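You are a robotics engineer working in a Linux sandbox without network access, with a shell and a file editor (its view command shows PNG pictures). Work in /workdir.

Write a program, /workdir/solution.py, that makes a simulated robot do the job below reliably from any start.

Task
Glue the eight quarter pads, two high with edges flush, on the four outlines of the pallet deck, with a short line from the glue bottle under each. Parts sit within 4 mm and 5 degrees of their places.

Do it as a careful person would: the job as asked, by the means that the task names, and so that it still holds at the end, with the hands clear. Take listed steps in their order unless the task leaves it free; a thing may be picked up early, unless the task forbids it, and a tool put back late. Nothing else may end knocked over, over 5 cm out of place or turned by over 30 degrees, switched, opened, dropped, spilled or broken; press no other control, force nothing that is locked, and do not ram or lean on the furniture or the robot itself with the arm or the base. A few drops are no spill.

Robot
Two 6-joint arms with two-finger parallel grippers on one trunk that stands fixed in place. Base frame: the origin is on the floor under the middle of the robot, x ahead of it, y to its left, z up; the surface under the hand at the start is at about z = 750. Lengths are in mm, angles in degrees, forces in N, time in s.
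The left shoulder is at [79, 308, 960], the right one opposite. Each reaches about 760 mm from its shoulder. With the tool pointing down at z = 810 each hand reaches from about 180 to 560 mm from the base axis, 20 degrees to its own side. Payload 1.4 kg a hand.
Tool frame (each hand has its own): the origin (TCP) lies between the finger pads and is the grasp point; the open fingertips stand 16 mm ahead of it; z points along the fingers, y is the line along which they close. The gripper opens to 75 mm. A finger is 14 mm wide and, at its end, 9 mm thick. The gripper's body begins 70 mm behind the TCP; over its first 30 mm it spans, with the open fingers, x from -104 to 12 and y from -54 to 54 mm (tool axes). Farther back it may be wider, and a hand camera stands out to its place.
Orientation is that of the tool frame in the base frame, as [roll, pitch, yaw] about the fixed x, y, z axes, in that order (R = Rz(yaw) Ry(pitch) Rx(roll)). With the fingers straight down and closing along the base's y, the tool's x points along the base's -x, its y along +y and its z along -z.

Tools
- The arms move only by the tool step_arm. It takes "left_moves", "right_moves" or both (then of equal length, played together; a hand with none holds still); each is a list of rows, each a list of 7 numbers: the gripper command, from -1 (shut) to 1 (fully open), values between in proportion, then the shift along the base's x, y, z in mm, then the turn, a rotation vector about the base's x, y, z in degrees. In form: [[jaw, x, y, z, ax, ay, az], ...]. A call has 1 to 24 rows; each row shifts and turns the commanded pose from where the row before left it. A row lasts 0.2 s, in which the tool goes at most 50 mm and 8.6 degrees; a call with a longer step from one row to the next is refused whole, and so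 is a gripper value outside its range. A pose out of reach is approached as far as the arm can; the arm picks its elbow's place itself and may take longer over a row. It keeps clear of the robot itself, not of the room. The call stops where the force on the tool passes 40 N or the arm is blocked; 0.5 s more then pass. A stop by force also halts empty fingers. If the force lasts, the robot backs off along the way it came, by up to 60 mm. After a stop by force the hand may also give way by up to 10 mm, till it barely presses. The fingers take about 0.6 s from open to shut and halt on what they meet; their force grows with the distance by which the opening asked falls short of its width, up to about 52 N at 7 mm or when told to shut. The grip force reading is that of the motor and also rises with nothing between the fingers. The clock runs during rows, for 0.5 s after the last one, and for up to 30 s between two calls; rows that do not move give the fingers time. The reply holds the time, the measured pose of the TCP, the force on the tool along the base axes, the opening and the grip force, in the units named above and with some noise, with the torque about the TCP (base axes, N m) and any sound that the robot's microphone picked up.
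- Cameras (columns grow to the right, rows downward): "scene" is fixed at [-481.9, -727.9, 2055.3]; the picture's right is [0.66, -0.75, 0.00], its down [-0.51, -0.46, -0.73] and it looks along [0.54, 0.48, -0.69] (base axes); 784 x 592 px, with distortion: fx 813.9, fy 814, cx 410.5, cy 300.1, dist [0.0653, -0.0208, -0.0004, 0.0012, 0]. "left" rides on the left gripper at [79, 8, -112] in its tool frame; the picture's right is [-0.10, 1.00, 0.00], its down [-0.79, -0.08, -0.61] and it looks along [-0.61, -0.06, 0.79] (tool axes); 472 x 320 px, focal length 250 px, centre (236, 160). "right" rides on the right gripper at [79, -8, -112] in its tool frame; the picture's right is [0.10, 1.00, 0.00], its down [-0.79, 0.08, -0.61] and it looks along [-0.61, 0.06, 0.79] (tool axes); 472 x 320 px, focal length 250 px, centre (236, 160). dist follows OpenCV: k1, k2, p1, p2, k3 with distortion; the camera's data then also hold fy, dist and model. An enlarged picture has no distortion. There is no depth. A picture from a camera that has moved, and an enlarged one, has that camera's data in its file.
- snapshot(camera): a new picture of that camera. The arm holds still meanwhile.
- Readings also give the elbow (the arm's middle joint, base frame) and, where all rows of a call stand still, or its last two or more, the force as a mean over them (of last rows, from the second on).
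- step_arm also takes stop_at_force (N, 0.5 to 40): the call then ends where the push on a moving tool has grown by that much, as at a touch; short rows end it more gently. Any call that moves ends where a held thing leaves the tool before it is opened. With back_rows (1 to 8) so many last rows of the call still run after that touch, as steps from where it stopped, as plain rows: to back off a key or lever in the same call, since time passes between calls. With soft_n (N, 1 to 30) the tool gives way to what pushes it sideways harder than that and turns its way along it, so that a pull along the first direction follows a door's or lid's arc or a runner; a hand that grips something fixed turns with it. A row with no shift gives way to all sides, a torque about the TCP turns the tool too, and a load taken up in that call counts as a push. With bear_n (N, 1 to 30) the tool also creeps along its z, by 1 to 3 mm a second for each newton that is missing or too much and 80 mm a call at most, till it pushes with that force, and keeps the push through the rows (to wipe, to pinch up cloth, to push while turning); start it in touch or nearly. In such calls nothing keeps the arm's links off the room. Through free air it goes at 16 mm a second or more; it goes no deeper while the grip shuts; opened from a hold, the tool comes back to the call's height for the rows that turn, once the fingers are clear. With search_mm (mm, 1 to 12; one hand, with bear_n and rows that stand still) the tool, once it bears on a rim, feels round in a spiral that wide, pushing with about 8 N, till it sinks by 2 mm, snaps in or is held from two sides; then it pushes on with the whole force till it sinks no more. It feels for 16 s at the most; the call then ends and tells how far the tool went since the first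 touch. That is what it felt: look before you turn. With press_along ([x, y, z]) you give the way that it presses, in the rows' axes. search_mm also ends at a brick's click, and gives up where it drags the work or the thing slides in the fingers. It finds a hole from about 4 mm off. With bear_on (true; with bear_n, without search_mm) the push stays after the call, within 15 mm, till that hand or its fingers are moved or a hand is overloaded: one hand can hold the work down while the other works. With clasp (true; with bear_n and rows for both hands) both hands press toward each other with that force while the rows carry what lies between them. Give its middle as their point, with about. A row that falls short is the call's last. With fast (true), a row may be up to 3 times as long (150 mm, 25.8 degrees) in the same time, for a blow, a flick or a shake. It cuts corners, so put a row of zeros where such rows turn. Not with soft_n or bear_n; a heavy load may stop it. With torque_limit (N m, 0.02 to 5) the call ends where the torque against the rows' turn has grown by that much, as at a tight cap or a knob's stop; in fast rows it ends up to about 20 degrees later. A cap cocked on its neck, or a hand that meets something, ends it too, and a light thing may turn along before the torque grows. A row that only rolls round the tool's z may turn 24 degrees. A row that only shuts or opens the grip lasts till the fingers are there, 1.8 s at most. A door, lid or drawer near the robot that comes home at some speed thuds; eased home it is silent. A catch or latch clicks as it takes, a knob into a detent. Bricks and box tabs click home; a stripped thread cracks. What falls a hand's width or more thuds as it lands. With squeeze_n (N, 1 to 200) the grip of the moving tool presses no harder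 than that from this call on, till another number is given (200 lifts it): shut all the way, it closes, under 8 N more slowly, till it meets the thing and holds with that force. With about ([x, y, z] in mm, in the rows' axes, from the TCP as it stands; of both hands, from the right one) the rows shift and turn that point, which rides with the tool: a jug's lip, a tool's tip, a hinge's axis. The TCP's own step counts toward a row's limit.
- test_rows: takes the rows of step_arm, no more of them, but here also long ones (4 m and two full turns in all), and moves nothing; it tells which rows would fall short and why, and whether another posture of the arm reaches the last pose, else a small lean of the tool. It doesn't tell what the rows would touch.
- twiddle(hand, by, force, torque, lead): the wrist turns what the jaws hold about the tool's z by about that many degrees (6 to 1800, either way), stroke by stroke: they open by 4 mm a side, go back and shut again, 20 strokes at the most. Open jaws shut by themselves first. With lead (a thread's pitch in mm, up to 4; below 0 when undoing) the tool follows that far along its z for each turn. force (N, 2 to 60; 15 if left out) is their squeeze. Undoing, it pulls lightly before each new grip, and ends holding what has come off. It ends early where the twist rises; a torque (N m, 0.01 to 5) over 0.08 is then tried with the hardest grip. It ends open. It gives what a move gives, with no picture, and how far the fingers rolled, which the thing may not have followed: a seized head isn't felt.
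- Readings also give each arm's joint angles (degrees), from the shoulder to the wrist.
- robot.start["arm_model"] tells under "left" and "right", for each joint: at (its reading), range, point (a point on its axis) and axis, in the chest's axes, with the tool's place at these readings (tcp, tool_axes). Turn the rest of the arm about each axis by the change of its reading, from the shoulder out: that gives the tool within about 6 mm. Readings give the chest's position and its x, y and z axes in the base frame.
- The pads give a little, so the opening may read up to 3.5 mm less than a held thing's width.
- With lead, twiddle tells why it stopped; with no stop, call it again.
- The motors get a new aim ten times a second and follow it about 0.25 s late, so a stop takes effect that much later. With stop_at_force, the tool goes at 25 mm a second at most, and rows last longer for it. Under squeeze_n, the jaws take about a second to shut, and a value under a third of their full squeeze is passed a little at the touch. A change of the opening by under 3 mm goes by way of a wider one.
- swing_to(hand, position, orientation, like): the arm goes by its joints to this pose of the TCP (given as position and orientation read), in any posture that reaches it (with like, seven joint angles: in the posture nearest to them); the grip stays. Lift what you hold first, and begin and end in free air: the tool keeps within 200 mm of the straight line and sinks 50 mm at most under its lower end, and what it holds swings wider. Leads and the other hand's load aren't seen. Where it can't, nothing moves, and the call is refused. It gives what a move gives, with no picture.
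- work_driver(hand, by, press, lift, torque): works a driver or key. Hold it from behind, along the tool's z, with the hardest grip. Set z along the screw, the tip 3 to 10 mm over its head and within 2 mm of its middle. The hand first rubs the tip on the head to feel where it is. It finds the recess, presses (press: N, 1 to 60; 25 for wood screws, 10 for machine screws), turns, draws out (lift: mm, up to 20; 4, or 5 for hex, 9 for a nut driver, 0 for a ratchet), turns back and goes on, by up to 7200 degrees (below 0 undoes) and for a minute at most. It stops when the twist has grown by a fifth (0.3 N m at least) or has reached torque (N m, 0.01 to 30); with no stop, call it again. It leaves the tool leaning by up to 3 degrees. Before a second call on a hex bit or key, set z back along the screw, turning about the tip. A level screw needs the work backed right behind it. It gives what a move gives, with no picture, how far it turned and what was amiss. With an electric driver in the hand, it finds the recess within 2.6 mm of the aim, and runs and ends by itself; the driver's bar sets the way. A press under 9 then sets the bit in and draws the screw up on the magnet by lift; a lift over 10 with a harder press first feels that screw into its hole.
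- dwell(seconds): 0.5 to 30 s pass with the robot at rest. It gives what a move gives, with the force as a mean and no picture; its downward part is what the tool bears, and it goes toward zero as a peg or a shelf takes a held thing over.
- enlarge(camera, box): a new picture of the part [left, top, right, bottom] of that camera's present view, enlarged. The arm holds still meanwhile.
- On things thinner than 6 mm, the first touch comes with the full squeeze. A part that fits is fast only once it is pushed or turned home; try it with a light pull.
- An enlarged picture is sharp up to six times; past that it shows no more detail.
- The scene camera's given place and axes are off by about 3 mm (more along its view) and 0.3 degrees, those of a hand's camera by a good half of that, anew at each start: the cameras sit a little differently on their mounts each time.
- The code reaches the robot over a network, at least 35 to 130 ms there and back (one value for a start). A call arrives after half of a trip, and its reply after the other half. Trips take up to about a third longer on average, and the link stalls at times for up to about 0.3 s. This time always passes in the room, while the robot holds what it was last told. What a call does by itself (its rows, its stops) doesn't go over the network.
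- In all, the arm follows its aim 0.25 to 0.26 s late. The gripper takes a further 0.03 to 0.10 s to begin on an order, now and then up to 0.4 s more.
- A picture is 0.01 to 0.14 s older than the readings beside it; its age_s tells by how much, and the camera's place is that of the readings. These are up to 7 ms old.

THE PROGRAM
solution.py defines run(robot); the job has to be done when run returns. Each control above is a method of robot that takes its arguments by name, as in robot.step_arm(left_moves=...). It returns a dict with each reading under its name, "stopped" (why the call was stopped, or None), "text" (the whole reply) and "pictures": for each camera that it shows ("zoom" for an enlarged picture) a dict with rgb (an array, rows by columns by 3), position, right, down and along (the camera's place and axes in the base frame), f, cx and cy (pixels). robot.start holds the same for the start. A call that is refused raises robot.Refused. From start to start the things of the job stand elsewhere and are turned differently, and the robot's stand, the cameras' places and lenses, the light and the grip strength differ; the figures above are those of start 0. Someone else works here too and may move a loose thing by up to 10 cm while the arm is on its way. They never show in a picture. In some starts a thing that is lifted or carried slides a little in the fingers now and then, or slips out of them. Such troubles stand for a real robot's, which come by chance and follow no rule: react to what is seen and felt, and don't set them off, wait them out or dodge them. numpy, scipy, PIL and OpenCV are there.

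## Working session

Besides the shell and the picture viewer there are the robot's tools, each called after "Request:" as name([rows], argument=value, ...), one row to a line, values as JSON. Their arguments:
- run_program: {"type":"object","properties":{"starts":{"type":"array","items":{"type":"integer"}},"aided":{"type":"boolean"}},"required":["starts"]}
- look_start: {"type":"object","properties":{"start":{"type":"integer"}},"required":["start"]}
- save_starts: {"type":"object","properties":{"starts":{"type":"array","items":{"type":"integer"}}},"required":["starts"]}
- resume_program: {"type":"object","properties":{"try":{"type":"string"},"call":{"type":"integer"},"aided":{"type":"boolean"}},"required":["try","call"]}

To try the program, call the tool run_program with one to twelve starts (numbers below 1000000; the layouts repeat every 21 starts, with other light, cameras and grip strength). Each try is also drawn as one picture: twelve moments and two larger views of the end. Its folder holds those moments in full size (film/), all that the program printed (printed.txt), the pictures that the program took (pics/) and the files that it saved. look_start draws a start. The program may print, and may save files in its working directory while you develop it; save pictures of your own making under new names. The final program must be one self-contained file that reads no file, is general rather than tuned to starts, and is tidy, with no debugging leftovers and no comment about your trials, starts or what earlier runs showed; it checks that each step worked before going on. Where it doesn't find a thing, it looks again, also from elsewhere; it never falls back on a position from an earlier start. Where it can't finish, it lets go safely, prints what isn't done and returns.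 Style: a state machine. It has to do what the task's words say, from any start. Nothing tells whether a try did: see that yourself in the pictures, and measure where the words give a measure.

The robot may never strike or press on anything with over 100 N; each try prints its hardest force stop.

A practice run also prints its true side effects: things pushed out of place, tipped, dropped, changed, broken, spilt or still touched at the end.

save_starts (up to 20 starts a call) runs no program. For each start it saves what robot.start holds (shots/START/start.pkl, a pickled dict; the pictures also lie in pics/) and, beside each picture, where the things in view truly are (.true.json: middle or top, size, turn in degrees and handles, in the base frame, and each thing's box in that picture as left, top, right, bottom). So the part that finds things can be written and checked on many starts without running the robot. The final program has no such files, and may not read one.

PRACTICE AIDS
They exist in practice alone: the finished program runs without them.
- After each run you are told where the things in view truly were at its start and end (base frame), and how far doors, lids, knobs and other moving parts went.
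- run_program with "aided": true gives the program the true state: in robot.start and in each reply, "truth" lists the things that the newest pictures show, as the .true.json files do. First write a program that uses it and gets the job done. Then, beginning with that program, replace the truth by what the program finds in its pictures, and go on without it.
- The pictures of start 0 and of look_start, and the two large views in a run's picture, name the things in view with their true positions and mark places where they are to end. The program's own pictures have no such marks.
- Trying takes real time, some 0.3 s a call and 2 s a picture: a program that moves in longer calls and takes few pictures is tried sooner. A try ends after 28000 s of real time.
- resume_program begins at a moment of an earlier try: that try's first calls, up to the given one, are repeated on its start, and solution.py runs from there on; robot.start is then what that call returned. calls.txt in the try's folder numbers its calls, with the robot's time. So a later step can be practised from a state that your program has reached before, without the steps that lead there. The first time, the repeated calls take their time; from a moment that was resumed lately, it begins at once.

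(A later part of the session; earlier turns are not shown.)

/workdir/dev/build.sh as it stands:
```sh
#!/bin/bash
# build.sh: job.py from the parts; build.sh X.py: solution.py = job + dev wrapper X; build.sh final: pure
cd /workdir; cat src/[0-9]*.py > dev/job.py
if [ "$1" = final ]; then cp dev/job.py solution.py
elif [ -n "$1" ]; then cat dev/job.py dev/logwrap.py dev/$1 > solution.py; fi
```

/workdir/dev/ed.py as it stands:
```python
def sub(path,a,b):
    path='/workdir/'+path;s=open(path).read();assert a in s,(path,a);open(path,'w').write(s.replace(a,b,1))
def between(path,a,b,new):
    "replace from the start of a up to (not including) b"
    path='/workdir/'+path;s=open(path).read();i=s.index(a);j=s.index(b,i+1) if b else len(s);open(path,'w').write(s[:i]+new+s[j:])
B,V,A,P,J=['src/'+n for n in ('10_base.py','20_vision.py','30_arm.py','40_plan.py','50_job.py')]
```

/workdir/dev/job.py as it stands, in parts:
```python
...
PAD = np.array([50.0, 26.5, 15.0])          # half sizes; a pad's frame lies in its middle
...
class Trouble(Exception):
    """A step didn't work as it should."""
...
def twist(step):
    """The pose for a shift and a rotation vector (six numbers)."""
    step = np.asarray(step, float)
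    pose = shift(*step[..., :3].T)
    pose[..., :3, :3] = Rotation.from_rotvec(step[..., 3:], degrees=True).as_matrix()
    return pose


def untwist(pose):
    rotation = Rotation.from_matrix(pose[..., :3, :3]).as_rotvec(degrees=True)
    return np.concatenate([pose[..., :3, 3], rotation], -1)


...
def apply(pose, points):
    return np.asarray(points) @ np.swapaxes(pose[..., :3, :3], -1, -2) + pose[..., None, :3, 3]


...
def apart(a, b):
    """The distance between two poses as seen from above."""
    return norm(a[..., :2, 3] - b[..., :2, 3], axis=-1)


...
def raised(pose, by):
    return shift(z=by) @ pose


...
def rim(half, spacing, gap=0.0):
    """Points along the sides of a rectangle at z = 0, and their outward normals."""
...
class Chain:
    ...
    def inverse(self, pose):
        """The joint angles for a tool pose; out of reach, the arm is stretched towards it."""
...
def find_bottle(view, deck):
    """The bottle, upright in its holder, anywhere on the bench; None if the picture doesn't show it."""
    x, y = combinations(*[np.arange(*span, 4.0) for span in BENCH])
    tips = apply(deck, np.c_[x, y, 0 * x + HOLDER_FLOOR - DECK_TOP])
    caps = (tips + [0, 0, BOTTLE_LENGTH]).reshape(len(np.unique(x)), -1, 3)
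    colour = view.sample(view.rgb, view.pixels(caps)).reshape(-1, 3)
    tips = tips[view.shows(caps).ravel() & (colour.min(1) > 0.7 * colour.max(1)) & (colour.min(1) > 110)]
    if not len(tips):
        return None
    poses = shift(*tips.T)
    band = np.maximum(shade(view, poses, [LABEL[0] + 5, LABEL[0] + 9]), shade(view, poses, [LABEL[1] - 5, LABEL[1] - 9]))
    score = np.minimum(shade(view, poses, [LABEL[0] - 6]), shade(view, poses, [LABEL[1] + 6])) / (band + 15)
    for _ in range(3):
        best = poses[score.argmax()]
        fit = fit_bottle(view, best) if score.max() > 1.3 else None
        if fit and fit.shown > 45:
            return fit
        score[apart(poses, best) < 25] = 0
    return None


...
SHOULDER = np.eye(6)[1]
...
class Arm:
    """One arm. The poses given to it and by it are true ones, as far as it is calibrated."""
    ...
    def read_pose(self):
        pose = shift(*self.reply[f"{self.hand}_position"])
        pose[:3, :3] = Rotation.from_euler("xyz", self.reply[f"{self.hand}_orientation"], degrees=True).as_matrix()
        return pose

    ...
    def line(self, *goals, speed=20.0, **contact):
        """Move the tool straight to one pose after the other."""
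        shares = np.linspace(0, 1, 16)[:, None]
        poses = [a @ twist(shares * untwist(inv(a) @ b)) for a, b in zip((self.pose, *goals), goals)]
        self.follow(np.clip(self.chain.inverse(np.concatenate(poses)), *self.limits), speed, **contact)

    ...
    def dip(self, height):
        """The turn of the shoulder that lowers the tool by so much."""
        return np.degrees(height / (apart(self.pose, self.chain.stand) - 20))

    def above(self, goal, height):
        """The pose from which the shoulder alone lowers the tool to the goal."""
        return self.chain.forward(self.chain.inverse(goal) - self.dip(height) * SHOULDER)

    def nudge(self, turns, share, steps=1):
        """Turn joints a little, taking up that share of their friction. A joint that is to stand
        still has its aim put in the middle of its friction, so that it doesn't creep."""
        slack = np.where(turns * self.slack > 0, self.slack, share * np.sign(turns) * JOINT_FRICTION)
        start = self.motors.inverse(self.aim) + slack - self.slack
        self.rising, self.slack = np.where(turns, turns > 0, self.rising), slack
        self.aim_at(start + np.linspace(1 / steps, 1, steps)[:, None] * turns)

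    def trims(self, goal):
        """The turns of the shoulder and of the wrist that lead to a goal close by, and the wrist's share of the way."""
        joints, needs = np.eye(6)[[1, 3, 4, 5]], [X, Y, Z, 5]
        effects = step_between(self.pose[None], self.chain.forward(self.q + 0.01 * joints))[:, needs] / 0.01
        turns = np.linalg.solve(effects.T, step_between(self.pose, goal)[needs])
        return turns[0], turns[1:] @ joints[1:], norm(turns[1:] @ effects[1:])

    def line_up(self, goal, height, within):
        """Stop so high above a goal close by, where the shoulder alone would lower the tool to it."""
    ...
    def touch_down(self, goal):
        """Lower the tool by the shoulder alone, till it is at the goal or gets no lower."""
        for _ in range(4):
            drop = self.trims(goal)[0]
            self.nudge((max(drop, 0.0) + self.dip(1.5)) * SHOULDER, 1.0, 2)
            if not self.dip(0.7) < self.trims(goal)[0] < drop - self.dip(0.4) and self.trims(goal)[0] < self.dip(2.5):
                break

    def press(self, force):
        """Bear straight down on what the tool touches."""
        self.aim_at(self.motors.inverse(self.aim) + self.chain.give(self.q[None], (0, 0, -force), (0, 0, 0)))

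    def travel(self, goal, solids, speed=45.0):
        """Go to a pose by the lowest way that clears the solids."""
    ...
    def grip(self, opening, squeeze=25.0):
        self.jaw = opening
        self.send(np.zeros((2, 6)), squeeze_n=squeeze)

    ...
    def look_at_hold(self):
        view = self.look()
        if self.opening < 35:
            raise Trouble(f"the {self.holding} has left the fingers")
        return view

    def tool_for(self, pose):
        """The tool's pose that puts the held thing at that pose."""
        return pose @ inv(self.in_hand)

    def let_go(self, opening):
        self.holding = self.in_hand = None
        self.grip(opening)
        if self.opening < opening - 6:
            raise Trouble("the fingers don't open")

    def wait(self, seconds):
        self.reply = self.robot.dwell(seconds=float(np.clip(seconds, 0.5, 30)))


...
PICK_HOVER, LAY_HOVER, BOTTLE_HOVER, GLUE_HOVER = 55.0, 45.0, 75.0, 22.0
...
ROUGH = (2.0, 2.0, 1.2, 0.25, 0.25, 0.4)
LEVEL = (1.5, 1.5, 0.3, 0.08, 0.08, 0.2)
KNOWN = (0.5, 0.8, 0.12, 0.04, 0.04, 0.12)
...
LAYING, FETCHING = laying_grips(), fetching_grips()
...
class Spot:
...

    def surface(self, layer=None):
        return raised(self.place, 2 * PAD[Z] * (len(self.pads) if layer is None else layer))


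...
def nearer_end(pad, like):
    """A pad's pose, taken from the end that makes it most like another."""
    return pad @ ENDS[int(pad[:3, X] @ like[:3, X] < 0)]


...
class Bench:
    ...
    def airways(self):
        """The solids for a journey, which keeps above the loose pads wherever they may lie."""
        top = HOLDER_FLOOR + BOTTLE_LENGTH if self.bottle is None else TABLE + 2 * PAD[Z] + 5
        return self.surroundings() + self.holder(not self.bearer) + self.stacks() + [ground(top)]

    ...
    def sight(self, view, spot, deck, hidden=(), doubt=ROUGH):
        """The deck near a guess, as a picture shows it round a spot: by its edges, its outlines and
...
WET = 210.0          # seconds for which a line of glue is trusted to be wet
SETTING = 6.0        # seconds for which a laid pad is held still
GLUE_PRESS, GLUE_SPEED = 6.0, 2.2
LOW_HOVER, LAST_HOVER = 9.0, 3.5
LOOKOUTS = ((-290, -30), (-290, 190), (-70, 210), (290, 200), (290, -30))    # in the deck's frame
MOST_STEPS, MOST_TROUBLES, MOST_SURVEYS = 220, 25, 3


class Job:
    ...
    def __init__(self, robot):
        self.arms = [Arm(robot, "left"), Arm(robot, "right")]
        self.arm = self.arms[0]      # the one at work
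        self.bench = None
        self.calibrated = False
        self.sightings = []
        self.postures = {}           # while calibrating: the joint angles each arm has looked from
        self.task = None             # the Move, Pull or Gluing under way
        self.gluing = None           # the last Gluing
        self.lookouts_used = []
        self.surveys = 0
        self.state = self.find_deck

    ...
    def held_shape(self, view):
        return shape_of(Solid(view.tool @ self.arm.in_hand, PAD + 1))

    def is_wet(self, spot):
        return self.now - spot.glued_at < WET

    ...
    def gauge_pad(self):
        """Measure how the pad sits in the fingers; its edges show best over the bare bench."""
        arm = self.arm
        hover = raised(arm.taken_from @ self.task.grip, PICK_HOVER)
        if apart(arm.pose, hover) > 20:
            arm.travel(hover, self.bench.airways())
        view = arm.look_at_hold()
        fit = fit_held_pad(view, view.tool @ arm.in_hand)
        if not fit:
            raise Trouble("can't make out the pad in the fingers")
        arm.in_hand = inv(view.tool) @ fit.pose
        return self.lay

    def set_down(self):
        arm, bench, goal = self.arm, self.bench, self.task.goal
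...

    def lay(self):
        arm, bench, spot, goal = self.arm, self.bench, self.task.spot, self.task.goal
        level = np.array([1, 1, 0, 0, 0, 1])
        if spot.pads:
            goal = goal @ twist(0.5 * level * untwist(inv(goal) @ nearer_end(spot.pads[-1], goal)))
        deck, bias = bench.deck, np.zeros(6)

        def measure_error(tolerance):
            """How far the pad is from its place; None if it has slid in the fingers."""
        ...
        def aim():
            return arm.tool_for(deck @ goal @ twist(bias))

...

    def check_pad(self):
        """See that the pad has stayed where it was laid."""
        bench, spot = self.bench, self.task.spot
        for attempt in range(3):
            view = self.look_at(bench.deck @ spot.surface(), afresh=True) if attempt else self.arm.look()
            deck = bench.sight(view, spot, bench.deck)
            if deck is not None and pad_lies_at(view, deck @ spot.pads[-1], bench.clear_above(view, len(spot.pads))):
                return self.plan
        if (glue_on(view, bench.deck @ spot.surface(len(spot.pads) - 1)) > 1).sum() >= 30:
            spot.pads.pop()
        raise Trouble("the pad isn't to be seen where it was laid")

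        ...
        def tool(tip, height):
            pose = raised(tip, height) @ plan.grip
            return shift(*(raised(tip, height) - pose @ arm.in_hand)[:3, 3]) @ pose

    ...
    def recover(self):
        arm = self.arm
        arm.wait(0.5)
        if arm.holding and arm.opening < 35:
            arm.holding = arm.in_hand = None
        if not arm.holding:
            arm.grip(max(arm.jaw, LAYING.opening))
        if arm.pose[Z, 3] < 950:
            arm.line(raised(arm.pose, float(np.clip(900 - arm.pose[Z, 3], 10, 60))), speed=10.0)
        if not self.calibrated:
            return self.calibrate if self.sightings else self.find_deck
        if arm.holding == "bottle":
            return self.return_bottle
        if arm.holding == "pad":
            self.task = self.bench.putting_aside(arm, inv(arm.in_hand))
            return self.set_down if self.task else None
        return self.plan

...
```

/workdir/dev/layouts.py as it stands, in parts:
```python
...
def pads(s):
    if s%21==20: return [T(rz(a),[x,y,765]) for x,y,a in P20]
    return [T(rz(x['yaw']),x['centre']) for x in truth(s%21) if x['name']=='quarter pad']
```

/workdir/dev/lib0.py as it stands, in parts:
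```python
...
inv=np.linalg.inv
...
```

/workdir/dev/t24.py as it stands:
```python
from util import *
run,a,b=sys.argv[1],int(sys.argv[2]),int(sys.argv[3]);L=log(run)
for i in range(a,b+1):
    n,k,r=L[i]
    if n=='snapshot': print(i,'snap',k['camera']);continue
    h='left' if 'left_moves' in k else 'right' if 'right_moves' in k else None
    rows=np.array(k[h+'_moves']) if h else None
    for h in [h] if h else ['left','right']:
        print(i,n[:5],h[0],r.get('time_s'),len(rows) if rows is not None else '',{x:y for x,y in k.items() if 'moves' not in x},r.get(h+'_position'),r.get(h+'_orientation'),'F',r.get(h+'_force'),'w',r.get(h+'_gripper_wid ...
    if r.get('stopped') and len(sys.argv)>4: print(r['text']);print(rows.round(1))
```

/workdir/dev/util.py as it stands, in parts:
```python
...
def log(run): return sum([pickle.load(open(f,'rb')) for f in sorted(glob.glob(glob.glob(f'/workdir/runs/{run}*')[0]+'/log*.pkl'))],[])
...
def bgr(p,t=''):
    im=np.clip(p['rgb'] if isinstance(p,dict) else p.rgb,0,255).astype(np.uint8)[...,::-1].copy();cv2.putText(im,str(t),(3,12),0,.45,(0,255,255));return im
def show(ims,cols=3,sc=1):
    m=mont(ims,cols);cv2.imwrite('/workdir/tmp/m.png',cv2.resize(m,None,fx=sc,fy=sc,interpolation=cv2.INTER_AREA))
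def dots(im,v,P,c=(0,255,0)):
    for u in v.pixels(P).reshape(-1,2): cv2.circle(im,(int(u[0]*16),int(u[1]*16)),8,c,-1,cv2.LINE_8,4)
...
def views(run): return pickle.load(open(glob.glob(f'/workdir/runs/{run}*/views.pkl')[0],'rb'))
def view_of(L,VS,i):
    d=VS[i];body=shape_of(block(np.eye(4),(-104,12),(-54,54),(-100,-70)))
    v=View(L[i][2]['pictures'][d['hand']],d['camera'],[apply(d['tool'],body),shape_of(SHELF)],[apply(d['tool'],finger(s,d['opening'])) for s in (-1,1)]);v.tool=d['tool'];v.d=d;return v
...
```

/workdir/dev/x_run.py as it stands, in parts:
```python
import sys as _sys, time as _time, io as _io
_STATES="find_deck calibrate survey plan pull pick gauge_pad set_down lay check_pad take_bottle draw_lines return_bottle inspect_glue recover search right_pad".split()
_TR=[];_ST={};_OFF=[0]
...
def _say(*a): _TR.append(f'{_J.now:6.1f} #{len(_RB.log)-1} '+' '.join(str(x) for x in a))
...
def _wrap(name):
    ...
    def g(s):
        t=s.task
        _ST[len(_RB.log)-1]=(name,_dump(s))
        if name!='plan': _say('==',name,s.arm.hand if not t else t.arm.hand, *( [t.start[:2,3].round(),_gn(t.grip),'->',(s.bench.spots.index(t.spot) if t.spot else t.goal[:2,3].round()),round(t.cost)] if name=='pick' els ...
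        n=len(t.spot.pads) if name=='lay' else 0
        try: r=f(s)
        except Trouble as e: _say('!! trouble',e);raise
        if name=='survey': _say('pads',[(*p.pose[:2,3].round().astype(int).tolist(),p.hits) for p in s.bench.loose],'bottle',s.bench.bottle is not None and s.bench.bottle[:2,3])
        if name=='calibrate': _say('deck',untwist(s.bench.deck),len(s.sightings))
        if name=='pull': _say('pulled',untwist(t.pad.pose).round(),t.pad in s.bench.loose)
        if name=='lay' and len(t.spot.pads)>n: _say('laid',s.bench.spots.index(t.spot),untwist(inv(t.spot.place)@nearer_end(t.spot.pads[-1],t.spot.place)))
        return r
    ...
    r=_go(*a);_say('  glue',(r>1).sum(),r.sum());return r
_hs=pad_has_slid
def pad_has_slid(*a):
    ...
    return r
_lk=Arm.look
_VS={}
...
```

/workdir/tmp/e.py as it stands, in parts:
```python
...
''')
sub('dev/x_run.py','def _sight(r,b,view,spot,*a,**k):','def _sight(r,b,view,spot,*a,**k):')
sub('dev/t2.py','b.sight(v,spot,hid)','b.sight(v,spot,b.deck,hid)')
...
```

```bash
cd /workdir/dev; cat > /tmp/e2.py <<'EOF'
from ed import *
sub(A,'''        for _ in range(4):
            drop = self.trims(goal)[0]
            self.nudge((max''','''        for _ in range(3):
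            drop = self.trims(goal)[0]
            self.nudge((max''')
sub(J,'''SETTING = 6.0        # seconds for which a laid pad is held still
''','''GRABS = 4.0          # seconds on the glue after which a pad can't be lifted off again
SETTING = 6.0        # seconds for which a laid pad is held still
''')
sub(J,'''MOST_STEPS, MOST_TROUBLES, MOST_SURVEYS = 220, 25, 3

''','''MOST_STEPS, MOST_TROUBLES, MOST_SURVEYS, MOST_TOUCHES = 300, 25, 3, 6
LEVEL_PART = np.array([1, 1, 0, 0, 0, 1])     # of a twist


@dataclass
class Landing:
    """A pad on its way down to its place."""
    goal: np.ndarray     # in the deck's frame
    deck: np.ndarray     # as last seen from over the place
    bias: np.ndarray     # what is added to the goal, for the way the pad drifts as it comes down
    error: np.ndarray = None
    touches: int = 0
    down: bool = False   # whether it may rest on the glue

''')
sub(J,'''        self.gluing = None           # the last Gluing
''','''        self.gluing = None           # the last Gluing
        self.landing = None
''')
sub(J,'''    def is_wet(self''','''    def aim(self):
        """The tool's pose that lays the held pad on its place."""
        return self.arm.tool_for(self.landing.deck @ self.landing.goal @ twist(self.landing.bias))

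    def sight_landing(self, *doubts):
        """Measure how far the held pad is from its place; returns whether the deck could be made out."""
        arm, landing = self.arm, self.landing
        view = arm.look_at_hold()
        pad = follow_slide(view, view.tool @ arm.in_hand)
        arm.in_hand = inv(view.tool) @ pad
        sights = (self.bench.sight(view, self.task.spot, landing.deck, [self.held_shape(view)], doubt) for doubt in doubts)
        deck = next((deck for deck in sights if deck is not None), None)
        if deck is not None:
            landing.deck = deck
        landing.error = untwist(inv(landing.deck @ landing.goal) @ pad)
        return deck is not None

    def is_wet(self''')
sub(J,'''        return self.lay

''','''        return self.bring_pad

''')
between(J,'    def lay(self):','    def check_pad','''    def bring_pad(self):
        """Carry the pad to just above its place, which on another pad is halfway to that one's edges."""
        arm, spot, goal = self.arm, self.task.spot, self.task.goal
        if spot.pads:
            goal = goal @ twist(0.5 * LEVEL_PART * untwist(inv(goal) @ nearer_end(spot.pads[-1], goal)))
        self.landing = Landing(goal, self.bench.deck, np.zeros(6))
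        arm.travel(raised(self.aim(), LAY_HOVER), self.bench.airways())
        if not self.sight_landing(LEVEL, ROUGH):
            arm.line(raised(self.aim(), LAY_HOVER + 25))
            if not self.sight_landing(LEVEL, ROUGH):
                raise Trouble("the deck isn't where it was")
        arm.line(arm.above(self.aim(), LOW_HOVER), speed=12.0)
        self.sight_landing(KNOWN, LEVEL)
        arm.line_up(self.aim(), LOW_HOVER, 1.2)
        return self.lower_pad

    def lower_pad(self):
        """Touch the pad down; if it is off its place, lift it again before the glue grabs."""
        arm, landing, spot = self.arm, self.landing, self.task.spot
        arm.line_up(self.aim(), LAST_HOVER, 0.8)
        self.sight_landing(KNOWN, LEVEL)
        arm.line_up(self.aim(), LAST_HOVER, 0.5)
        began, landing.down = self.now, True
        arm.touch_down(self.aim())
        self.sight_landing(KNOWN, LEVEL)
        misfit = max(apart(landing.goal @ twist(landing.error), place) for place in [spot.place, *spot.pads])
        good = misfit < 2.1 + 0.3 * landing.touches and abs(landing.error[5]) < 2.5
        landing.touches += 1
        if good or landing.touches == MOST_TOUCHES or self.now - began > GRABS:
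            return self.fix_pad
        arm.lift_off(LAST_HOVER + 2)
        landing.down = False
        landing.bias -= 0.3 * landing.error * LEVEL_PART
        return self.lower_pad

    def fix_pad(self):
        arm, landing = self.arm, self.landing
        arm.wait(2.0)
        arm.press(2.0)
        arm.wait(SETTING)
        self.task.spot.add(landing.goal @ twist(landing.error * LEVEL_PART))
        self.landing = None
        arm.let_go(LAYING.opening)
        arm.line(raised(arm.pose, PICK_HOVER))
        return self.check_pad

''')
sub(A,'''    def press(self''','''    def lift_off(self, height):
        """Raise the tool so far from where it is, by the shoulder alone, however hard it bears down."""
        bearing = (self.motors.inverse(self.aim) - self.motors.inverse(self.read_pose()) - self.slack - self.lead)[1]
        self.nudge(-(self.dip(height) + max(bearing, 0.0)) * SHOULDER, 1.0)

    def press(self''')
sub(P,'''    def surface(self, layer=None):''','''    def add(self, pad):
        self.pads.append(pad)
        self.glued_at, self.strokes, self.white = -np.inf, 0, 0

    def surface(self, layer=None):''')
sub(J,'''        if not arm.holding:
            arm.grip(max''','''        landing, self.landing = self.landing, None
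        if landing and landing.down and arm.holding:
            self.landing = landing
            return self.fix_pad
        if not arm.holding:
            arm.grip(max''')
sub('dev/x_run.py','set_down lay check_pad','set_down bring_pad lower_pad fix_pad check_pad')
sub('dev/x_run.py',"if name=='lay' else 0","if name=='fix_pad' else 0")
sub('dev/x_run.py',"if name=='lay' and len","if name=='fix_pad' and len")
between('dev/x_run.py','_hs=pad_has_slid','_lk=Arm.look','''_hs=follow_slide
def follow_slide(v,p):
    r=_hs(v,p)
    if r is not p: _say('  SLID',untwist(inv(p)@r))
    return r
''')
EOF
PYTHONPATH=. python /tmp/e2.py; ./build.sh x_run.py; python lint.py job.py | tail -5; cat layouts.py | head -30; python t_plan.py 2>&1 | tail -3 | cut -c1-200
```

```text
unused promised in next_task
unused spot in preparation
unused globals {'run'}
unknown attrs {'pads', 'USUAL', 'place'}
unused attrs {'__init__'}
from lib0 import *
D={8:(465,20,-90),10:(465,70,-90),11:(415,70,-90),12:(465,70,-90),20:(415,170,-90)}
def deck(s):
    s%=21
    d=[] if s in D else [x for x in truth(s) if 'deck' in x['name']]
    x,y,a=D[s] if s in D else (*d[0]['centre'][:2],d[0]['yaw'])
    return T(rz(a),[x,y,773])
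P20=[(339,-94,-92),(312,532,152),(420,-105,-95),(332,405,-90),(514,-92,-105),(594,214,90),(713,-81,-136),(495,466,169)]
def pads(s):
    if s%21==20: return [T(rz(a),[x,y,765]) for x,y,a in P20]
    return [T(rz(x['yaw']),x['centre']) for x in truth(s%21) if x['name']=='quarter pad']
18 Gl4 l9 l15 l0 r9 Fl[654 143]36/34r15 CLEARl Pr[724  -8]18mm@-140t65 Hr[710 -20]90mm@-140t65 Fr[641 -78]42/24r-15 back Gl4 l5 l18 l1 r8 | 2.2 10s
19 Gl4 l5 r42 l3 r4 Fl[603 243]0/0r-15 Hr[ 656 -252]70mm@140t49 Gl4 l2 r29 l11 r6 | 5.9 10s
20 Gl4 l10 l8 l0 r9 Fl[594 214]0/-20r-9 Hr[713 -81]70mm@180t60 Gl4 l2 r48 l3 r14 | 4.9 9s
```

Request:
run_program(starts=[56,57,58,59,60,61,62,63])

```text
start 56: the program ran to its end; ended at 749 s after 416 calls; force stops 0; side effects: none; picture: runs/031_start56/film.png
truly, at the start (base frame, mm): quarter pad middle [323.0, -153.0, 765.0], turned -108.0 degrees; quarter pad middle [331.0, 416.0, 765.0], turned 67.0 degrees; quarter pad middle [448.0, -265.0, 765.0], turned 111.0 degrees; quarter pad middle [352.0, 291.0, 765.0], turned -39.0 degrees; quarter pad middle [643.0, -300.0, 765.0], turned 150.0 degrees; quarter pad middle [457.0, 436.0, 765.0], turned -138.0 degrees; quarter pad middle [606.0, -184.0, 765.0], turned 36.0 degrees; quarter pad middle [637.0, 361.0, 765.0], turned -53.0 degrees; pallet deck middle [415.0, 70.0, 765.0], turned -90.0 degrees; foam-tipped glue bottle middle [595.0, -20.0, 839.0], turned -90.0 degrees; corner protector middle [445.0, -502.0, 830.0], turned 10.0 degrees
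truly, at the end (base frame, mm): quarter pad middle [355.0, -17.0, 788.0], turned -90.0 degrees; quarter pad middle [478.0, 159.0, 818.0], turned -90.0 degrees; quarter pad middle [355.0, -17.0, 818.0], turned -90.0 degrees; quarter pad middle [355.0, 159.0, 788.0], turned -90.0 degrees; quarter pad middle [478.0, -17.0, 818.0], turned -90.0 degrees; quarter pad middle [478.0, 160.0, 788.0], turned 90.0 degrees; quarter pad middle [478.0, -18.0, 788.0], turned 90.0 degrees; quarter pad middle [355.0, 159.0, 818.0], turned -90.0 degrees; short wall middle [314.0, 605.0, 808.0], turned -90.0 degrees; short wall middle [347.0, 605.0, 808.0], turned -90.0 degrees; white divider middle [380.0, 605.0, 800.0], turned -90.0 degrees; corner protector middle [445.0, -502.0, 830.0], turned 10.0 degrees; long wall middle [413.0, 605.0, 808.0], turned -90.0 degrees; long wall middle [446.0, 607.0, 808.0], turned -90.0 degrees; corner post middle [545.0, 540.0, 821.0], turned 180.0 degrees; corner post middle [545.0, 600.0, 821.0], turned 90.0 degrees
All eight pads are glued on.
cpu 49 time 749

start 57: the program ran to its end; ended at 874 s after 477 calls; force stops 0; side effects: none; picture: runs/031_start57/film.png
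truly, at the start (base frame, mm): quarter pad middle [315.0, -100.0, 765.0], turned -73.0 degrees; quarter pad middle [332.0, 525.0, 765.0], turned -94.0 degrees; quarter pad middle [404.0, -106.0, 765.0], turned -83.0 degrees; quarter pad middle [602.0, 599.0, 765.0], turned -87.0 degrees; quarter pad middle [489.0, -144.0, 765.0], turned -95.0 degrees; quarter pad middle [495.0, 486.0, 765.0], turned -9.0 degrees; quarter pad middle [650.0, -89.0, 765.0], turned 124.0 degrees; quarter pad middle [644.0, 388.0, 765.0], turned -116.0 degrees; corner protector middle [445.0, -352.0, 830.0], turned 10.0 degrees; pallet deck middle [415.0, 220.0, 765.0], turned -90.0 degrees; short wall middle [314.0, 755.0, 808.0], turned -90.0 degrees; short wall middle [347.0, 755.0, 808.0], turned -90.0 degrees; white divider middle [380.0, 755.0, 800.0], turned -90.0 degrees; long wall middle [413.0, 755.0, 808.0], turned -90.0 degrees; long wall middle [446.0, 755.0, 808.0], turned -90.0 degrees; corner protector middle [622.0, -416.0, 830.0], turned 29.0 degrees
truly, at the end (base frame, mm): quarter pad middle [356.0, 131.0, 819.0], turned -90.0 degrees; quarter pad middle [354.0, 306.0, 788.0], turned -90.0 degrees; quarter pad middle [477.0, 131.0, 789.0], turned -90.0 degrees; quarter pad middle [477.0, 131.0, 820.0], turned 90.0 degrees; quarter pad middle [356.0, 130.0, 788.0], turned 90.0 degrees; quarter pad middle [477.0, 306.0, 788.0], turned 90.0 degrees; quarter pad middle [479.0, 307.0, 819.0], turned -90.0 degrees; quarter pad middle [354.0, 307.0, 818.0], turned -90.0 degrees; corner protector middle [445.0, -352.0, 830.0], turned 10.0 degrees; white divider middle [380.0, 755.0, 800.0], turned -90.0 degrees; long wall middle [413.0, 755.0, 808.0], turned -90.0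 degrees; skew-cut single-ply offcut middle [572.0, -542.0, 925.0], turned 51.0 degrees; long wall middle [446.0, 755.0, 808.0], turned -90.0 degrees
All eight pads are glued on.
cpu 69 time 874

start 58: the program ran to its end; ended at 887 s after 497 calls; force stops 0; side effects: none; picture: runs/031_start58/film.png
truly, at the start (base frame, mm): quarter pad middle [353.0, -215.0, 765.0], turned -91.0 degrees; quarter pad middle [366.0, 278.0, 765.0], turned -2.0 degrees; quarter pad middle [421.0, -339.0, 765.0], turned 91.0 degrees; quarter pad middle [461.0, 376.0, 765.0], turned -88.0 degrees; quarter pad middle [498.0, -217.0, 765.0], turned 81.0 degrees; quarter pad middle [587.0, 333.0, 765.0], turned 114.0 degrees; quarter pad middle [643.0, -226.0, 765.0], turned -108.0 degrees; quarter pad middle [629.0, 195.0, 765.0], turned -84.0 degrees; short wall middle [364.0, 555.0, 808.0], turned -90.0 degrees; short wall middle [397.0, 555.0, 808.0], turned -90.0 degrees; corner protector middle [495.0, -552.0, 830.0], turned 10.0 degrees; white divider middle [430.0, 555.0, 800.0], turned -90.0 degrees; long wall middle [463.0, 555.0, 808.0], turned -90.0 degrees; long wall middle [496.0, 555.0, 808.0], turned -90.0 degrees; corner post middle [595.0, 490.0, 821.0], turned 180.0 degrees; corner post middle [595.0, 550.0, 821.0], turned 90.0 degrees
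truly, at the end (base frame, mm): quarter pad middle [404.0, -69.0, 788.0], turned -90.0 degrees; quarter pad middle [404.0, 107.0, 789.0], turned -89.0 degrees; quarter pad middle [528.0, -66.0, 819.0], turned -90.0 degrees; quarter pad middle [526.0, 107.0, 788.0], turned 90.0 degrees; quarter pad middle [529.0, -69.0, 788.0], turned 90.0 degrees; quarter pad middle [404.0, 107.0, 819.0], turned 90.0 degrees; quarter pad middle [404.0, -68.0, 819.0], turned 90.0 degrees; quarter pad middle [526.0, 107.0, 818.0], turned -90.0 degrees; short wall middle [364.0, 555.0, 808.0], turned -90.0 degrees; short wall middle [397.0, 555.0, 808.0], turned -90.0 degrees; white divider middle [430.0, 555.0, 800.0], turned -90.0 degrees; corner protector middle [495.0, -552.0, 830.0], turned 10.0 degrees; long wall middle [463.0, 555.0, 808.0], turned -90.0 degrees; long wall middle [496.0, 555.0, 808.0], turned -90.0 degrees
take_bottle: the bottle doesn't sit right in the fingers
All eight pads are glued on.
cpu 56 time 887

start 59: the program ran to its end; ended at 939 s after 534 calls; force stops 0; side effects: none; picture: runs/031_start59/film.png
truly, at the start (base frame, mm): quarter pad middle [481.0, -167.0, 765.0], turned 11.0 degrees; quarter pad middle [351.0, 396.0, 765.0], turned 174.0 degrees; quarter pad middle [729.0, 87.0, 765.0], turned 25.0 degrees; quarter pad middle [362.0, 524.0, 765.0], turned -128.0 degrees; quarter pad middle [342.0, -93.0, 765.0], turned 26.0 degrees; quarter pad middle [587.0, 322.0, 765.0], turned -74.0 degrees; quarter pad middle [595.0, -189.0, 765.0], turned 88.0 degrees; quarter pad middle [530.0, 495.0, 765.0], turned -170.0 degrees; short wall middle [314.0, 705.0, 808.0], turned -90.0 degrees; short wall middle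 [347.0, 705.0, 808.0], turned -90.0 degrees; white divider middle [380.0, 705.0, 800.0], turned -90.0 degrees; long wall middle [413.0, 705.0, 808.0], turned -90.0 degrees; long wall middle [446.0, 705.0, 808.0], turned -90.0 degrees; corner protector middle [445.0, -402.0, 830.0], turned 10.0 degrees; corner post middle [545.0, 640.0, 821.0], turned 180.0 degrees; pallet deck middle [415.0, 170.0, 765.0], turned -90.0 degrees
truly, at the end (base frame, mm): quarter pad middle [354.0, 83.0, 788.0], turned 90.0 degrees; quarter pad middle [354.0, 259.0, 789.0], turned 90.0 degrees; quarter pad middle [477.0, 259.0, 818.0], turned 90.0 degrees; quarter pad middle [477.0, 82.0, 819.0], turned 90.0 degrees; quarter pad middle [355.0, 259.0, 819.0], turned 90.0 degrees; quarter pad middle [478.0, 260.0, 788.0], turned -90.0 degrees; quarter pad middle [352.0, 82.0, 818.0], turned -90.0 degrees; quarter pad middle [477.0, 83.0, 788.0], turned 90.0 degrees; short wall middle [314.0, 705.0, 808.0], turned -90.0 degrees; short wall middle [347.0, 705.0, 808.0], turned -90.0 degrees; corner protector middle [445.0, -402.0, 830.0], turned 10.0 degrees; white divider middle [380.0, 705.0, 800.0], turned -90.0 degrees; long wall middle [413.0, 705.0, 808.0], turned -90.0 degrees; long wall middle [446.0, 705.0, 808.0], turned -90.0 degrees; skew-cut single-ply offcut middle [572.0, -592.0, 925.0], turned 51.0 degrees; corner post middle [545.0, 640.0, 821.0], turned 180.0 degrees
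check_pad: the pad isn't to be seen where it was laid
All eight pads are glued on.
cpu 68 time 939

start 60: the program ran to its end; ended at 907 s after 501 calls; force stops 0; side effects: none; picture: runs/031_start60/film.png
truly, at the start (base frame, mm): quarter pad middle [312.0, -137.0, 765.0], turned -106.0 degrees; quarter pad middle [321.0, 442.0, 765.0], turned -88.0 degrees; quarter pad middle [426.0, -181.0, 765.0], turned -88.0 degrees; quarter pad middle [410.0, 347.0, 765.0], turned -80.0 degrees; quarter pad middle [504.0, -161.0, 765.0], turned -85.0 degrees; quarter pad middle [654.0, 143.0, 765.0], turned 121.0 degrees; quarter pad middle [724.0, -8.0, 765.0], turned -96.0 degrees; quarter pad middle [524.0, 458.0, 765.0], turned 9.0 degrees; short wall middle [314.0, 655.0, 808.0], turned -90.0 degrees; short wall middle [347.0, 655.0, 808.0], turned -90.0 degrees; white divider middle [380.0, 655.0, 800.0], turned -90.0 degrees; long wall middle [413.0, 655.0, 808.0], turned -90.0 degrees; long wall middle [446.0, 655.0, 808.0], turned -90.0 degrees; corner protector middle [445.0, -452.0, 830.0], turned 10.0 degrees; corner post middle [545.0, 590.0, 821.0], turned 180.0 degrees; corner post middle [545.0, 650.0, 821.0], turned 90.0 degrees
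truly, at the end (base frame, mm): quarter pad middle [355.0, 32.0, 789.0], turned -90.0 degrees; quarter pad middle [353.0, 209.0, 819.0], turned 90.0 degrees; quarter pad middle [354.0, 34.0, 819.0], turned -90.0 degrees; quarter pad middle [352.0, 209.0, 788.0], turned -90.0 degrees; quarter pad middle [478.0, 33.0, 789.0], turned -90.0 degrees; quarter pad middle [477.0, 209.0, 819.0], turned 90.0 degrees; quarter pad middle [477.0, 34.0, 819.0], turned -90.0 degrees; quarter pad middle [476.0, 209.0, 788.0], turned -90.0 degrees; short wall middle [314.0, 655.0, 808.0], turned -90.0 degrees; short wall middle [347.0, 655.0, 808.0], turned -90.0 degrees; corner protector middle [445.0, -452.0, 830.0], turned 10.0 degrees; white divider middle [380.0, 655.0, 800.0], turned -90.0 degrees; long wall middle [413.0, 655.0, 808.0], turned -90.0 degrees; long wall middle [446.0, 655.0, 808.0], turned -90.0 degrees; skew-cut single-ply offcut middle [572.0, -642.0, 925.0], turned 51.0 degrees
All eight pads are glued on.
cpu 66 time 907

start 61: the program ran to its end; ended at 976 s after 511 calls; force stops 0; side effects: none; picture: runs/031_start61/film.png
truly, at the start (base frame, mm): quarter pad middle [321.0, -128.0, 765.0], turned 124.0 degrees; quarter pad middle [327.0, 440.0, 765.0], turned -78.0 degrees; quarter pad middle [455.0, -162.0, 765.0], turned 26.0 degrees; quarter pad middle [417.0, 443.0, 765.0], turned -91.0 degrees; quarter pad middle [656.0, -252.0, 765.0], turned -126.0 degrees; quarter pad middle [555.0, 392.0, 765.0], turned -76.0 degrees; quarter pad middle [631.0, -102.0, 765.0], turned -126.0 degrees; quarter pad middle [603.0, 243.0, 765.0], turned -97.0 degrees; short wall middle [314.0, 655.0, 808.0], turned -90.0 degrees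; short wall middle [347.0, 655.0, 808.0], turned -90.0 degrees; corner protector middle [445.0, -452.0, 830.0], turned 10.0 degrees; white divider middle [380.0, 655.0, 800.0], turned -90.0 degrees; long wall middle [413.0, 655.0, 808.0], turned -90.0 degrees; long wall middle [446.0, 655.0, 808.0], turned -90.0 degrees; corner post middle [545.0, 590.0, 821.0], turned 180.0 degrees; corner post middle [545.0, 650.0, 821.0], turned 90.0 degrees
truly, at the end (base frame, mm): quarter pad middle [352.0, 32.0, 788.0], turned -90.0 degrees; quarter pad middle [354.0, 209.0, 789.0], turned -90.0 degrees; quarter pad middle [353.0, 33.0, 819.0], turned 90.0 degrees; quarter pad middle [477.0, 208.0, 789.0], turned 89.0 degrees; quarter pad middle [475.0, 31.0, 819.0], turned -90.0 degrees; quarter pad middle [476.0, 33.0, 789.0], turned -90.0 degrees; quarter pad middle [477.0, 209.0, 819.0], turned -90.0 degrees; quarter pad middle [355.0, 209.0, 819.0], turned 90.0 degrees; short wall middle [347.0, 655.0, 808.0], turned -90.0 degrees; corner protector middle [445.0, -452.0, 830.0], turned 10.0 degrees; white divider middle [380.0, 655.0, 800.0], turned -90.0 degrees; long wall middle [413.0, 655.0, 808.0], turned -90.0 degrees; long wall middle [446.0, 655.0, 808.0], turned -90.0 degrees; skew-cut single-ply offcut middle [572.0, -642.0, 925.0], turned 51.0 degrees; corner post middle [545.0, 590.0, 821.0], turned 180.0 degrees; corner post middle [545.0, 650.0, 821.0], turned 90.0 degrees
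All eight pads are glued on.
cpu 66 time 976

start 62: the program ran to its end; ended at 801 s after 445 calls; force stops 0; side effects: none; picture: runs/031_start62/film.png
truly, at the start (base frame, mm): quarter pad middle [339.0, -94.0, 765.0], turned -92.0 degrees; quarter pad middle [312.0, 532.0, 765.0], turned 152.0 degrees; quarter pad middle [420.0, -105.0, 765.0], turned -95.0 degrees; quarter pad middle [332.0, 405.0, 765.0], turned -90.0 degrees; quarter pad middle [514.0, -92.0, 765.0], turned -105.0 degrees; quarter pad middle [594.0, 214.0, 765.0], turned 90.0 degrees; quarter pad middle [713.0, -81.0, 765.0], turned -136.0 degrees; quarter pad middle [495.0, 466.0, 765.0], turned 169.0 degrees; short wall middle [314.0, 705.0, 808.0], turned -90.0 degrees; short wall middle [347.0, 705.0, 808.0], turned -90.0 degrees; corner protector middle [445.0, -402.0, 830.0], turned 10.0 degrees; white divider middle [380.0, 705.0, 800.0], turned -90.0 degrees; long wall middle [413.0, 705.0, 808.0], turned -90.0 degrees; long wall middle [446.0, 705.0, 808.0], turned -90.0 degrees; corner post middle [545.0, 640.0, 821.0], turned 180.0 degrees; pallet deck middle [415.0, 170.0, 765.0], turned -90.0 degrees
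truly, at the end (base frame, mm): quarter pad middle [478.0, 259.0, 789.0], turned -90.0 degrees; quarter pad middle [479.0, 259.0, 820.0], turned -90.0 degrees; quarter pad middle [354.0, 84.0, 788.0], turned -90.0 degrees; quarter pad middle [356.0, 259.0, 788.0], turned 90.0 degrees; quarter pad middle [354.0, 83.0, 819.0], turned -90.0 degrees; quarter pad middle [355.0, 259.0, 819.0], turned 90.0 degrees; quarter pad middle [478.0, 84.0, 819.0], turned -90.0 degrees; quarter pad middle [478.0, 83.0, 788.0], turned 90.0 degrees; short wall middle [314.0, 705.0, 808.0], turned -90.0 degrees; short wall middle [347.0, 705.0, 808.0], turned -90.0 degrees; corner protector middle [445.0, -402.0, 830.0], turned 10.0 degrees; white divider middle [380.0, 705.0, 800.0], turned -90.0 degrees; long wall middle [413.0, 705.0, 808.0], turned -90.0 degrees; long wall middle [446.0, 705.0, 808.0], turned -90.0 degrees; skew-cut single-ply offcut middle [572.0, -592.0, 925.0], turned 51.0 degrees; corner post middle [545.0, 640.0, 821.0], turned 180.0 degrees
gauge_pad: can't make out the pad in the fingers
All eight pads are glued on.
cpu 52 time 801

start 63: the program ran to its end; ended at 918 s after 526 calls; force stops 0; side effects: none; picture: runs/031_start63/film.png
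truly, at the start (base frame, mm): quarter pad middle [353.0, -152.0, 765.0], turned 53.0 degrees; quarter pad middle [382.0, 396.0, 765.0], turned -126.0 degrees; quarter pad middle [452.0, -242.0, 765.0], turned 92.0 degrees; quarter pad middle [637.0, 153.0, 765.0], turned 180.0 degrees; quarter pad middle [550.0, -166.0, 765.0], turned -70.0 degrees; quarter pad middle [515.0, 412.0, 765.0], turned 123.0 degrees; quarter pad middle [694.0, -111.0, 765.0], turned 11.0 degrees; quarter pad middle [634.0, 294.0, 765.0], turned 85.0 degrees; short wall middle [364.0, 655.0, 808.0], turned -90.0 degrees; short wall middle [397.0, 655.0, 808.0], turned -90.0 degrees; white divider middle [430.0, 655.0, 800.0], turned -90.0 degrees; long wall middle [463.0, 655.0, 808.0], turned -90.0 degrees; long wall middle [496.0, 655.0, 808.0], turned -90.0 degrees; corner post middle [595.0, 590.0, 821.0], turned 180.0 degrees; pallet deck middle [465.0, 120.0, 765.0], turned -90.0 degrees; corner protector middle [495.0, -452.0, 830.0], turned 10.0 degrees
truly, at the end (base frame, mm): quarter pad middle [528.0, 208.0, 820.0], turned 90.0 degrees; quarter pad middle [527.0, 209.0, 789.0], turned -90.0 degrees; quarter pad middle [404.0, 32.0, 789.0], turned -90.0 degrees; quarter pad middle [529.0, 33.0, 788.0], turned 90.0 degrees; quarter pad middle [527.0, 33.0, 819.0], turned 91.0 degrees; quarter pad middle [404.0, 208.0, 788.0], turned 90.0 degrees; quarter pad middle [404.0, 32.0, 819.0], turned 90.0 degrees; quarter pad middle [405.0, 208.0, 818.0], turned -90.0 degrees; short wall middle [364.0, 655.0, 808.0], turned -90.0 degrees; short wall middle [397.0, 655.0, 808.0], turned -90.0 degrees; white divider middle [430.0, 655.0, 800.0], turned -90.0 degrees; long wall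 middle [463.0, 655.0, 808.0], turned -90.0 degrees; corner protector middle [495.0, -452.0, 830.0], turned 10.0 degrees; long wall middle [496.0, 655.0, 808.0], turned -90.0 degrees
All eight pads are glued on.
cpu 60 time 918
```

```bash
cd /workdir/runs; for d in 031_*; do echo == $d; grep -E "SLID|!!|short" $d/trace.txt | cut -c1-150; grep laid $d/trace.txt | awk '{$1="";$2="";$3="";print}' | tr -d '[]' | awk '{printf "(%s %.1f %.1f) ",$1,$2,$3}'; echo; grep -c lower_pad $d/trace.txt; done; grep -B8 -A8 '!!' 031_start58/trace.txt 031_start59/trace.txt 031_start62/trace.txt -h | cut -c1-150
```

```text
== 031_start56
(0 -0.3 0.1) (1 -0.3 0.3) (2 0.4 0.7) (3 -0.8 0.7) (0 0.4 0.2) (1 -0.6 0.2) (2 0.4 0.2) (3 -0.3 0.2) 
8
== 031_start57
(0 0.7 -0.1) (1 -1.1 -0.1) (2 0.7 -0.6) (3 0.7 1.0) (0 0.0 1.2) (1 -0.7 -0.3) (2 -0.0 -0.3) (3 -0.4 1.8) 
9
== 031_start58
 145.2 #63 !! trouble the bottle doesn't sit right in the fingers
 739.9 #414   SLID [ 1.48  0.06 -4.15  0.    0.02 -0.1 ]
 795.0 #451   SLID [-0.04  0.   -3.48  0.    0.02  0.03]
 842.7 #479   SLID [ 0.09 -0.03 -2.51  0.    0.24 -0.08]
(0 0.1 -1.2) (1 -0.9 1.1) (2 0.1 0.2) (3 0.2 -0.5) (0 0.4 -0.6) (1 0.0 0.4) (2 0.2 -0.0) (3 -1.2 -0.2) 
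8
== 031_start59
 283.4 #143 !! trouble the pad isn't to be seen where it was laid
(0 -0.1 0.7) (trouble 0.0 0.0) (1 -0.1 0.3) (2 0.1 -0.1) (3 -0.6 -0.2) (0 -0.5 0.6) (1 0.1 0.2) (2 -0.2 0.5) (3 0.7 -1.8) 
8
== 031_start60
 789.9 #437   short 0.0 3.0 row 1: the arm can't take that pose from this posture
(0 0.2 -0.2) (1 0.3 0.9) (2 0.2 -0.6) (3 -0.1 1.0) (0 -0.5 0.3) (1 -1.2 0.5) (2 -0.1 -0.5) (3 -0.8 0.2) 
8
== 031_start61
(0 0.3 0.2) (2 -0.2 1.0) (3 0.8 -0.2) (1 -0.2 0.1) (0 -0.2 0.3) (1 -0.1 -0.8) (2 -0.0 1.8) (3 0.2 0.8) 
8
== 031_start62
 281.4 #142   SLID [-0.06  0.08 -4.08 -0.    0.09  0.02]
 327.5 #172   SLID [-0.41 -0.26 -3.29  0.    0.08  0.06]
 583.7 #312   SLID [-0.23  0.07 -5.09  0.    0.03  0.05]
 623.5 #338 !! trouble can't make out the pad in the fingers
(0 -0.1 -0.0) (1 -0.4 -0.1) (2 0.4 1.2) (3 -0.6 -0.8) (0 0.6 0.9) (1 -0.6 -0.3) (2 0.0 0.0) (3 0.2 -0.8) 
8
== 031_start63
 420.7 #238   SLID [ 0.6  -0.09 -4.76  0.   -0.33 -0.01]
(0 -0.3 -0.1) (1 0.2 1.0) (2 0.4 -0.1) (3 0.1 -0.3) (0 0.2 0.2) (2 0.2 0.5) (3 -0.1 -0.1) (1 0.0 -0.8) 
9
   0.0 #0 == find_deck left
   9.6 #5 == calibrate left
  84.2 #33 deck [464.77   8.99 773.    -0.    -0.   -91.35] 14
  84.2 #33 == survey right
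 127.9 #55 pads [(631, 182, 4), (591, 321, 5), (635, -243, 4), (410, -350, 2), (345, -226, 1), (491, -230, 3), (467, 367, 2), (370, 271, 2)] bottle [6
 127.9 #55 == take_bottle right
 145.2 #63   hand [28.31 -0.5  21.86 -0.6   1.91  0.69] 40.3 (49, 51)
 145.2 #63 !! trouble the bottle doesn't sit right in the fingers
 145.2 #63 == recover right
 148.1 #65 == return_bottle right
 149.9 #67   hand [28.34 -0.53 21.6  -0.63  1.71  0.73] 40.3 (50, 51)
 155.7 #71   hand [28.4  -0.57 21.81 -0.56  2.2   0.64] 40.3 (46, 50)
 159.3 #74 == inspect_glue right
 159.3 #74 == take_bottle right
 170.3 #81   hand [-0.71 -1.09 -1.79 -0.11 -0.13 -0.33] 40.6 (36, 38)
 170.3 #81 == draw_lines right
--
 259.7 #132   sight [-1.  2.  0.  0. -0. -0.] 61 61 err [ 0.14 -0.68  0.71 -0.13 -0.06 -0.27]
 259.7 #132 == fix_pad left
 273.1 #137 laid 0 [-0.14  0.68 15.    0.    0.   -0.27]
 273.1 #137 == check_pad left
 273.1 #138   sight [-0.3 -0.4  0.  -0.   0.1  0.1] 145 169 err 
 275.1 #140   sight [-0.   1.2  0.6 -0.   0.   0. ] 142 167 err 
 283.4 #143   sight [-1.1 -0.3  0.4 -0.1  0.1  0.2] 213 236 err 
 283.4 #143   glue 0 0
 283.4 #143 !! trouble the pad isn't to be seen where it was laid
 283.4 #143 == recover left
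 287.2 #146 == pick left [366. 532.] t20 b12 r0 y-0 -> 1 19
 294.1 #149 == pick left [534. 504.] t20 b-0 r0 y-0 -> 1 14
 304.9 #156 == gauge_pad left
 304.9 #157   hand [-2.14 -0.62 -2.89 -0.46 -0.12  0.25] 52.2 (84, 92)
 304.9 #157 == bring_pad left
 309.5 #159   sight [ 0.9 -1.   0.1 -0.  -0.   0.1] 109 109 err [ 2.09  2.53 50.82  0.87 -0.34 -0.4 ]
 311.8 #161   sight [ 0.6 -0.6  0.1 -0.  -0.   0.1] 94 95 err [ 1.31  2.85  8.45  0.83 -0.44 -0.  ]
--
 592.8 #322   sight [-2.   1.6 -0.1  0.   0.   0. ] 73 79 err [-0.55 -0.89  0.3  -0.18  0.41 -0.03]
 592.8 #322 == fix_pad left
 606.2 #327 laid 0 [ 0.55  0.89 45.    0.    0.   -0.03]
 606.2 #327 == check_pad left
 606.2 #328   sight [-2.3  1.3 -0.3  0.  -0.   0.1] 75 86 err 
 606.2 #328 == pick right [655. -85.] t35 b24 r0 y-0 -> 1 59
 623.5 #337 == gauge_pad right
 623.5 #338   hand None 52.2 (19, 92)
 623.5 #338 !! trouble can't make out the pad in the fingers
 623.5 #338 == recover right
 627.8 #340 == set_down right
 637.5 #347 == pick right [ 617. -158.] t35 b12 r0 y-0 -> 1 36
 650.8 #357 == gauge_pad right
 650.8 #358   hand [ 0.06 -0.04 -0.31 -0.09 -0.21  0.12] 52.1 (85, 92)
 650.8 #358 == bring_pad right
 655.2 #360   sight [-1.5  0.9  0.  -0.   0.   0. ] 83 87 err [-0.95  1.51 46.46 -0.21  0.15 -0.35]
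 657.5 #362   sight [-0.9  1.3 -0.  -0.   0.   0. ] 87 99 err [ 2.63 -2.22 12.78 -0.89 -0.53  0.08]
```

```bash
cd /workdir/dev; python - <<'EOF'
from util import *
ims=[]
L=log('031_start62');VS=views('031_start62')
for i in (333,338,341):
    i=min(k for k in VS if k>=i);v=view_of(L,VS,i);im=bgr(v,i)
    if v.d['in_hand'] is not None: dots(im,v,apply(v.tool@v.d['in_hand'],rim(PAD,10.)[0]+[0,0,15]))
    ims.append(im)
L=log('031_start59');VS=views('031_start59')
for i in (138,140,143):
    v=view_of(L,VS,i);im=bgr(v,i);dots(im,v,apply(v.d['deck']@v.d['pads'][0][0],rim(PAD,10.)[0]+[0,0,15]));ims.append(im)
show(ims,3)
EOF
python t24.py 031_start62 334 339; python t24.py 031_start58 60 63; grep -B3 -A3 "hand \[2" ../runs/028_start50/trace.txt | head -20
```

```text
334 snap right
335 step_ r 620.1 7 {} [638.1, -97.0, 772.6] [179.3, 35.1, -136.8] F [-1.7, -0.9, 0.6] w 68.1 0.1  
336 step_ r 621.7 2 {'squeeze_n': 30.0} [639.8, -96.9, 769.1] [179.9, 35.5, -136.5] F [-9.5, -3.3, 1.1] w 52.2 28.5  
337 step_ r 623.5 6 {} [641.3, -99.6, 830.2] [179.5, 35.9, -137.4] F [-2.1, -0.2, -1.7] w 52.2 28.8  
338 snap right
339 dwell l 625.2  {'seconds': 0.5} [182.9, 513.7, 1023.7] [179.1, 20.0, -116.2] F [1.3, 0.8, 0.9] w 67.8 0.2  
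339 dwell r 625.2  {'seconds': 0.5} [641.5, -99.6, 830.5] [179.5, 35.9, -137.4] F [-1.2, 0.6, -1.5] w 52.2 29.0  
60 step_ r 141.1 3 {} [644.2, -64.9, 878.1] [179.8, 53.1, -157.5] F [-5.3, -2.9, -0.3] w 75.0 0.0  
61 step_ r 142.4 2 {'squeeze_n': 200.0} [644.3, -64.8, 878.2] [179.9, 53.1, -157.5] F [-2.9, -1.9, 0.1] w 40.5 57.1  
62 step_ r 145.2 11 {} [645.4, -68.5, 950.5] [-180.0, 53.2, -157.6] F [-0.7, -0.3, -3.0] w 40.3 56.8  
63 snap right
 737.4 #413 !! trouble the bottle doesn't sit right in the fingers
 737.4 #413 == recover right
 740.1 #415 == return_bottle right
 741.7 #417   hand [25.59 -0.85  8.8  -0.13  4.8   0.41] 40.7 (33, 47)
 754.9 #426   hand [38.53 -0.77 11.71 -0.33  4.89  0.58] 40.7 (24, 45)
 758.4 #429 == inspect_glue right
 758.4 #429 == take_bottle right
```

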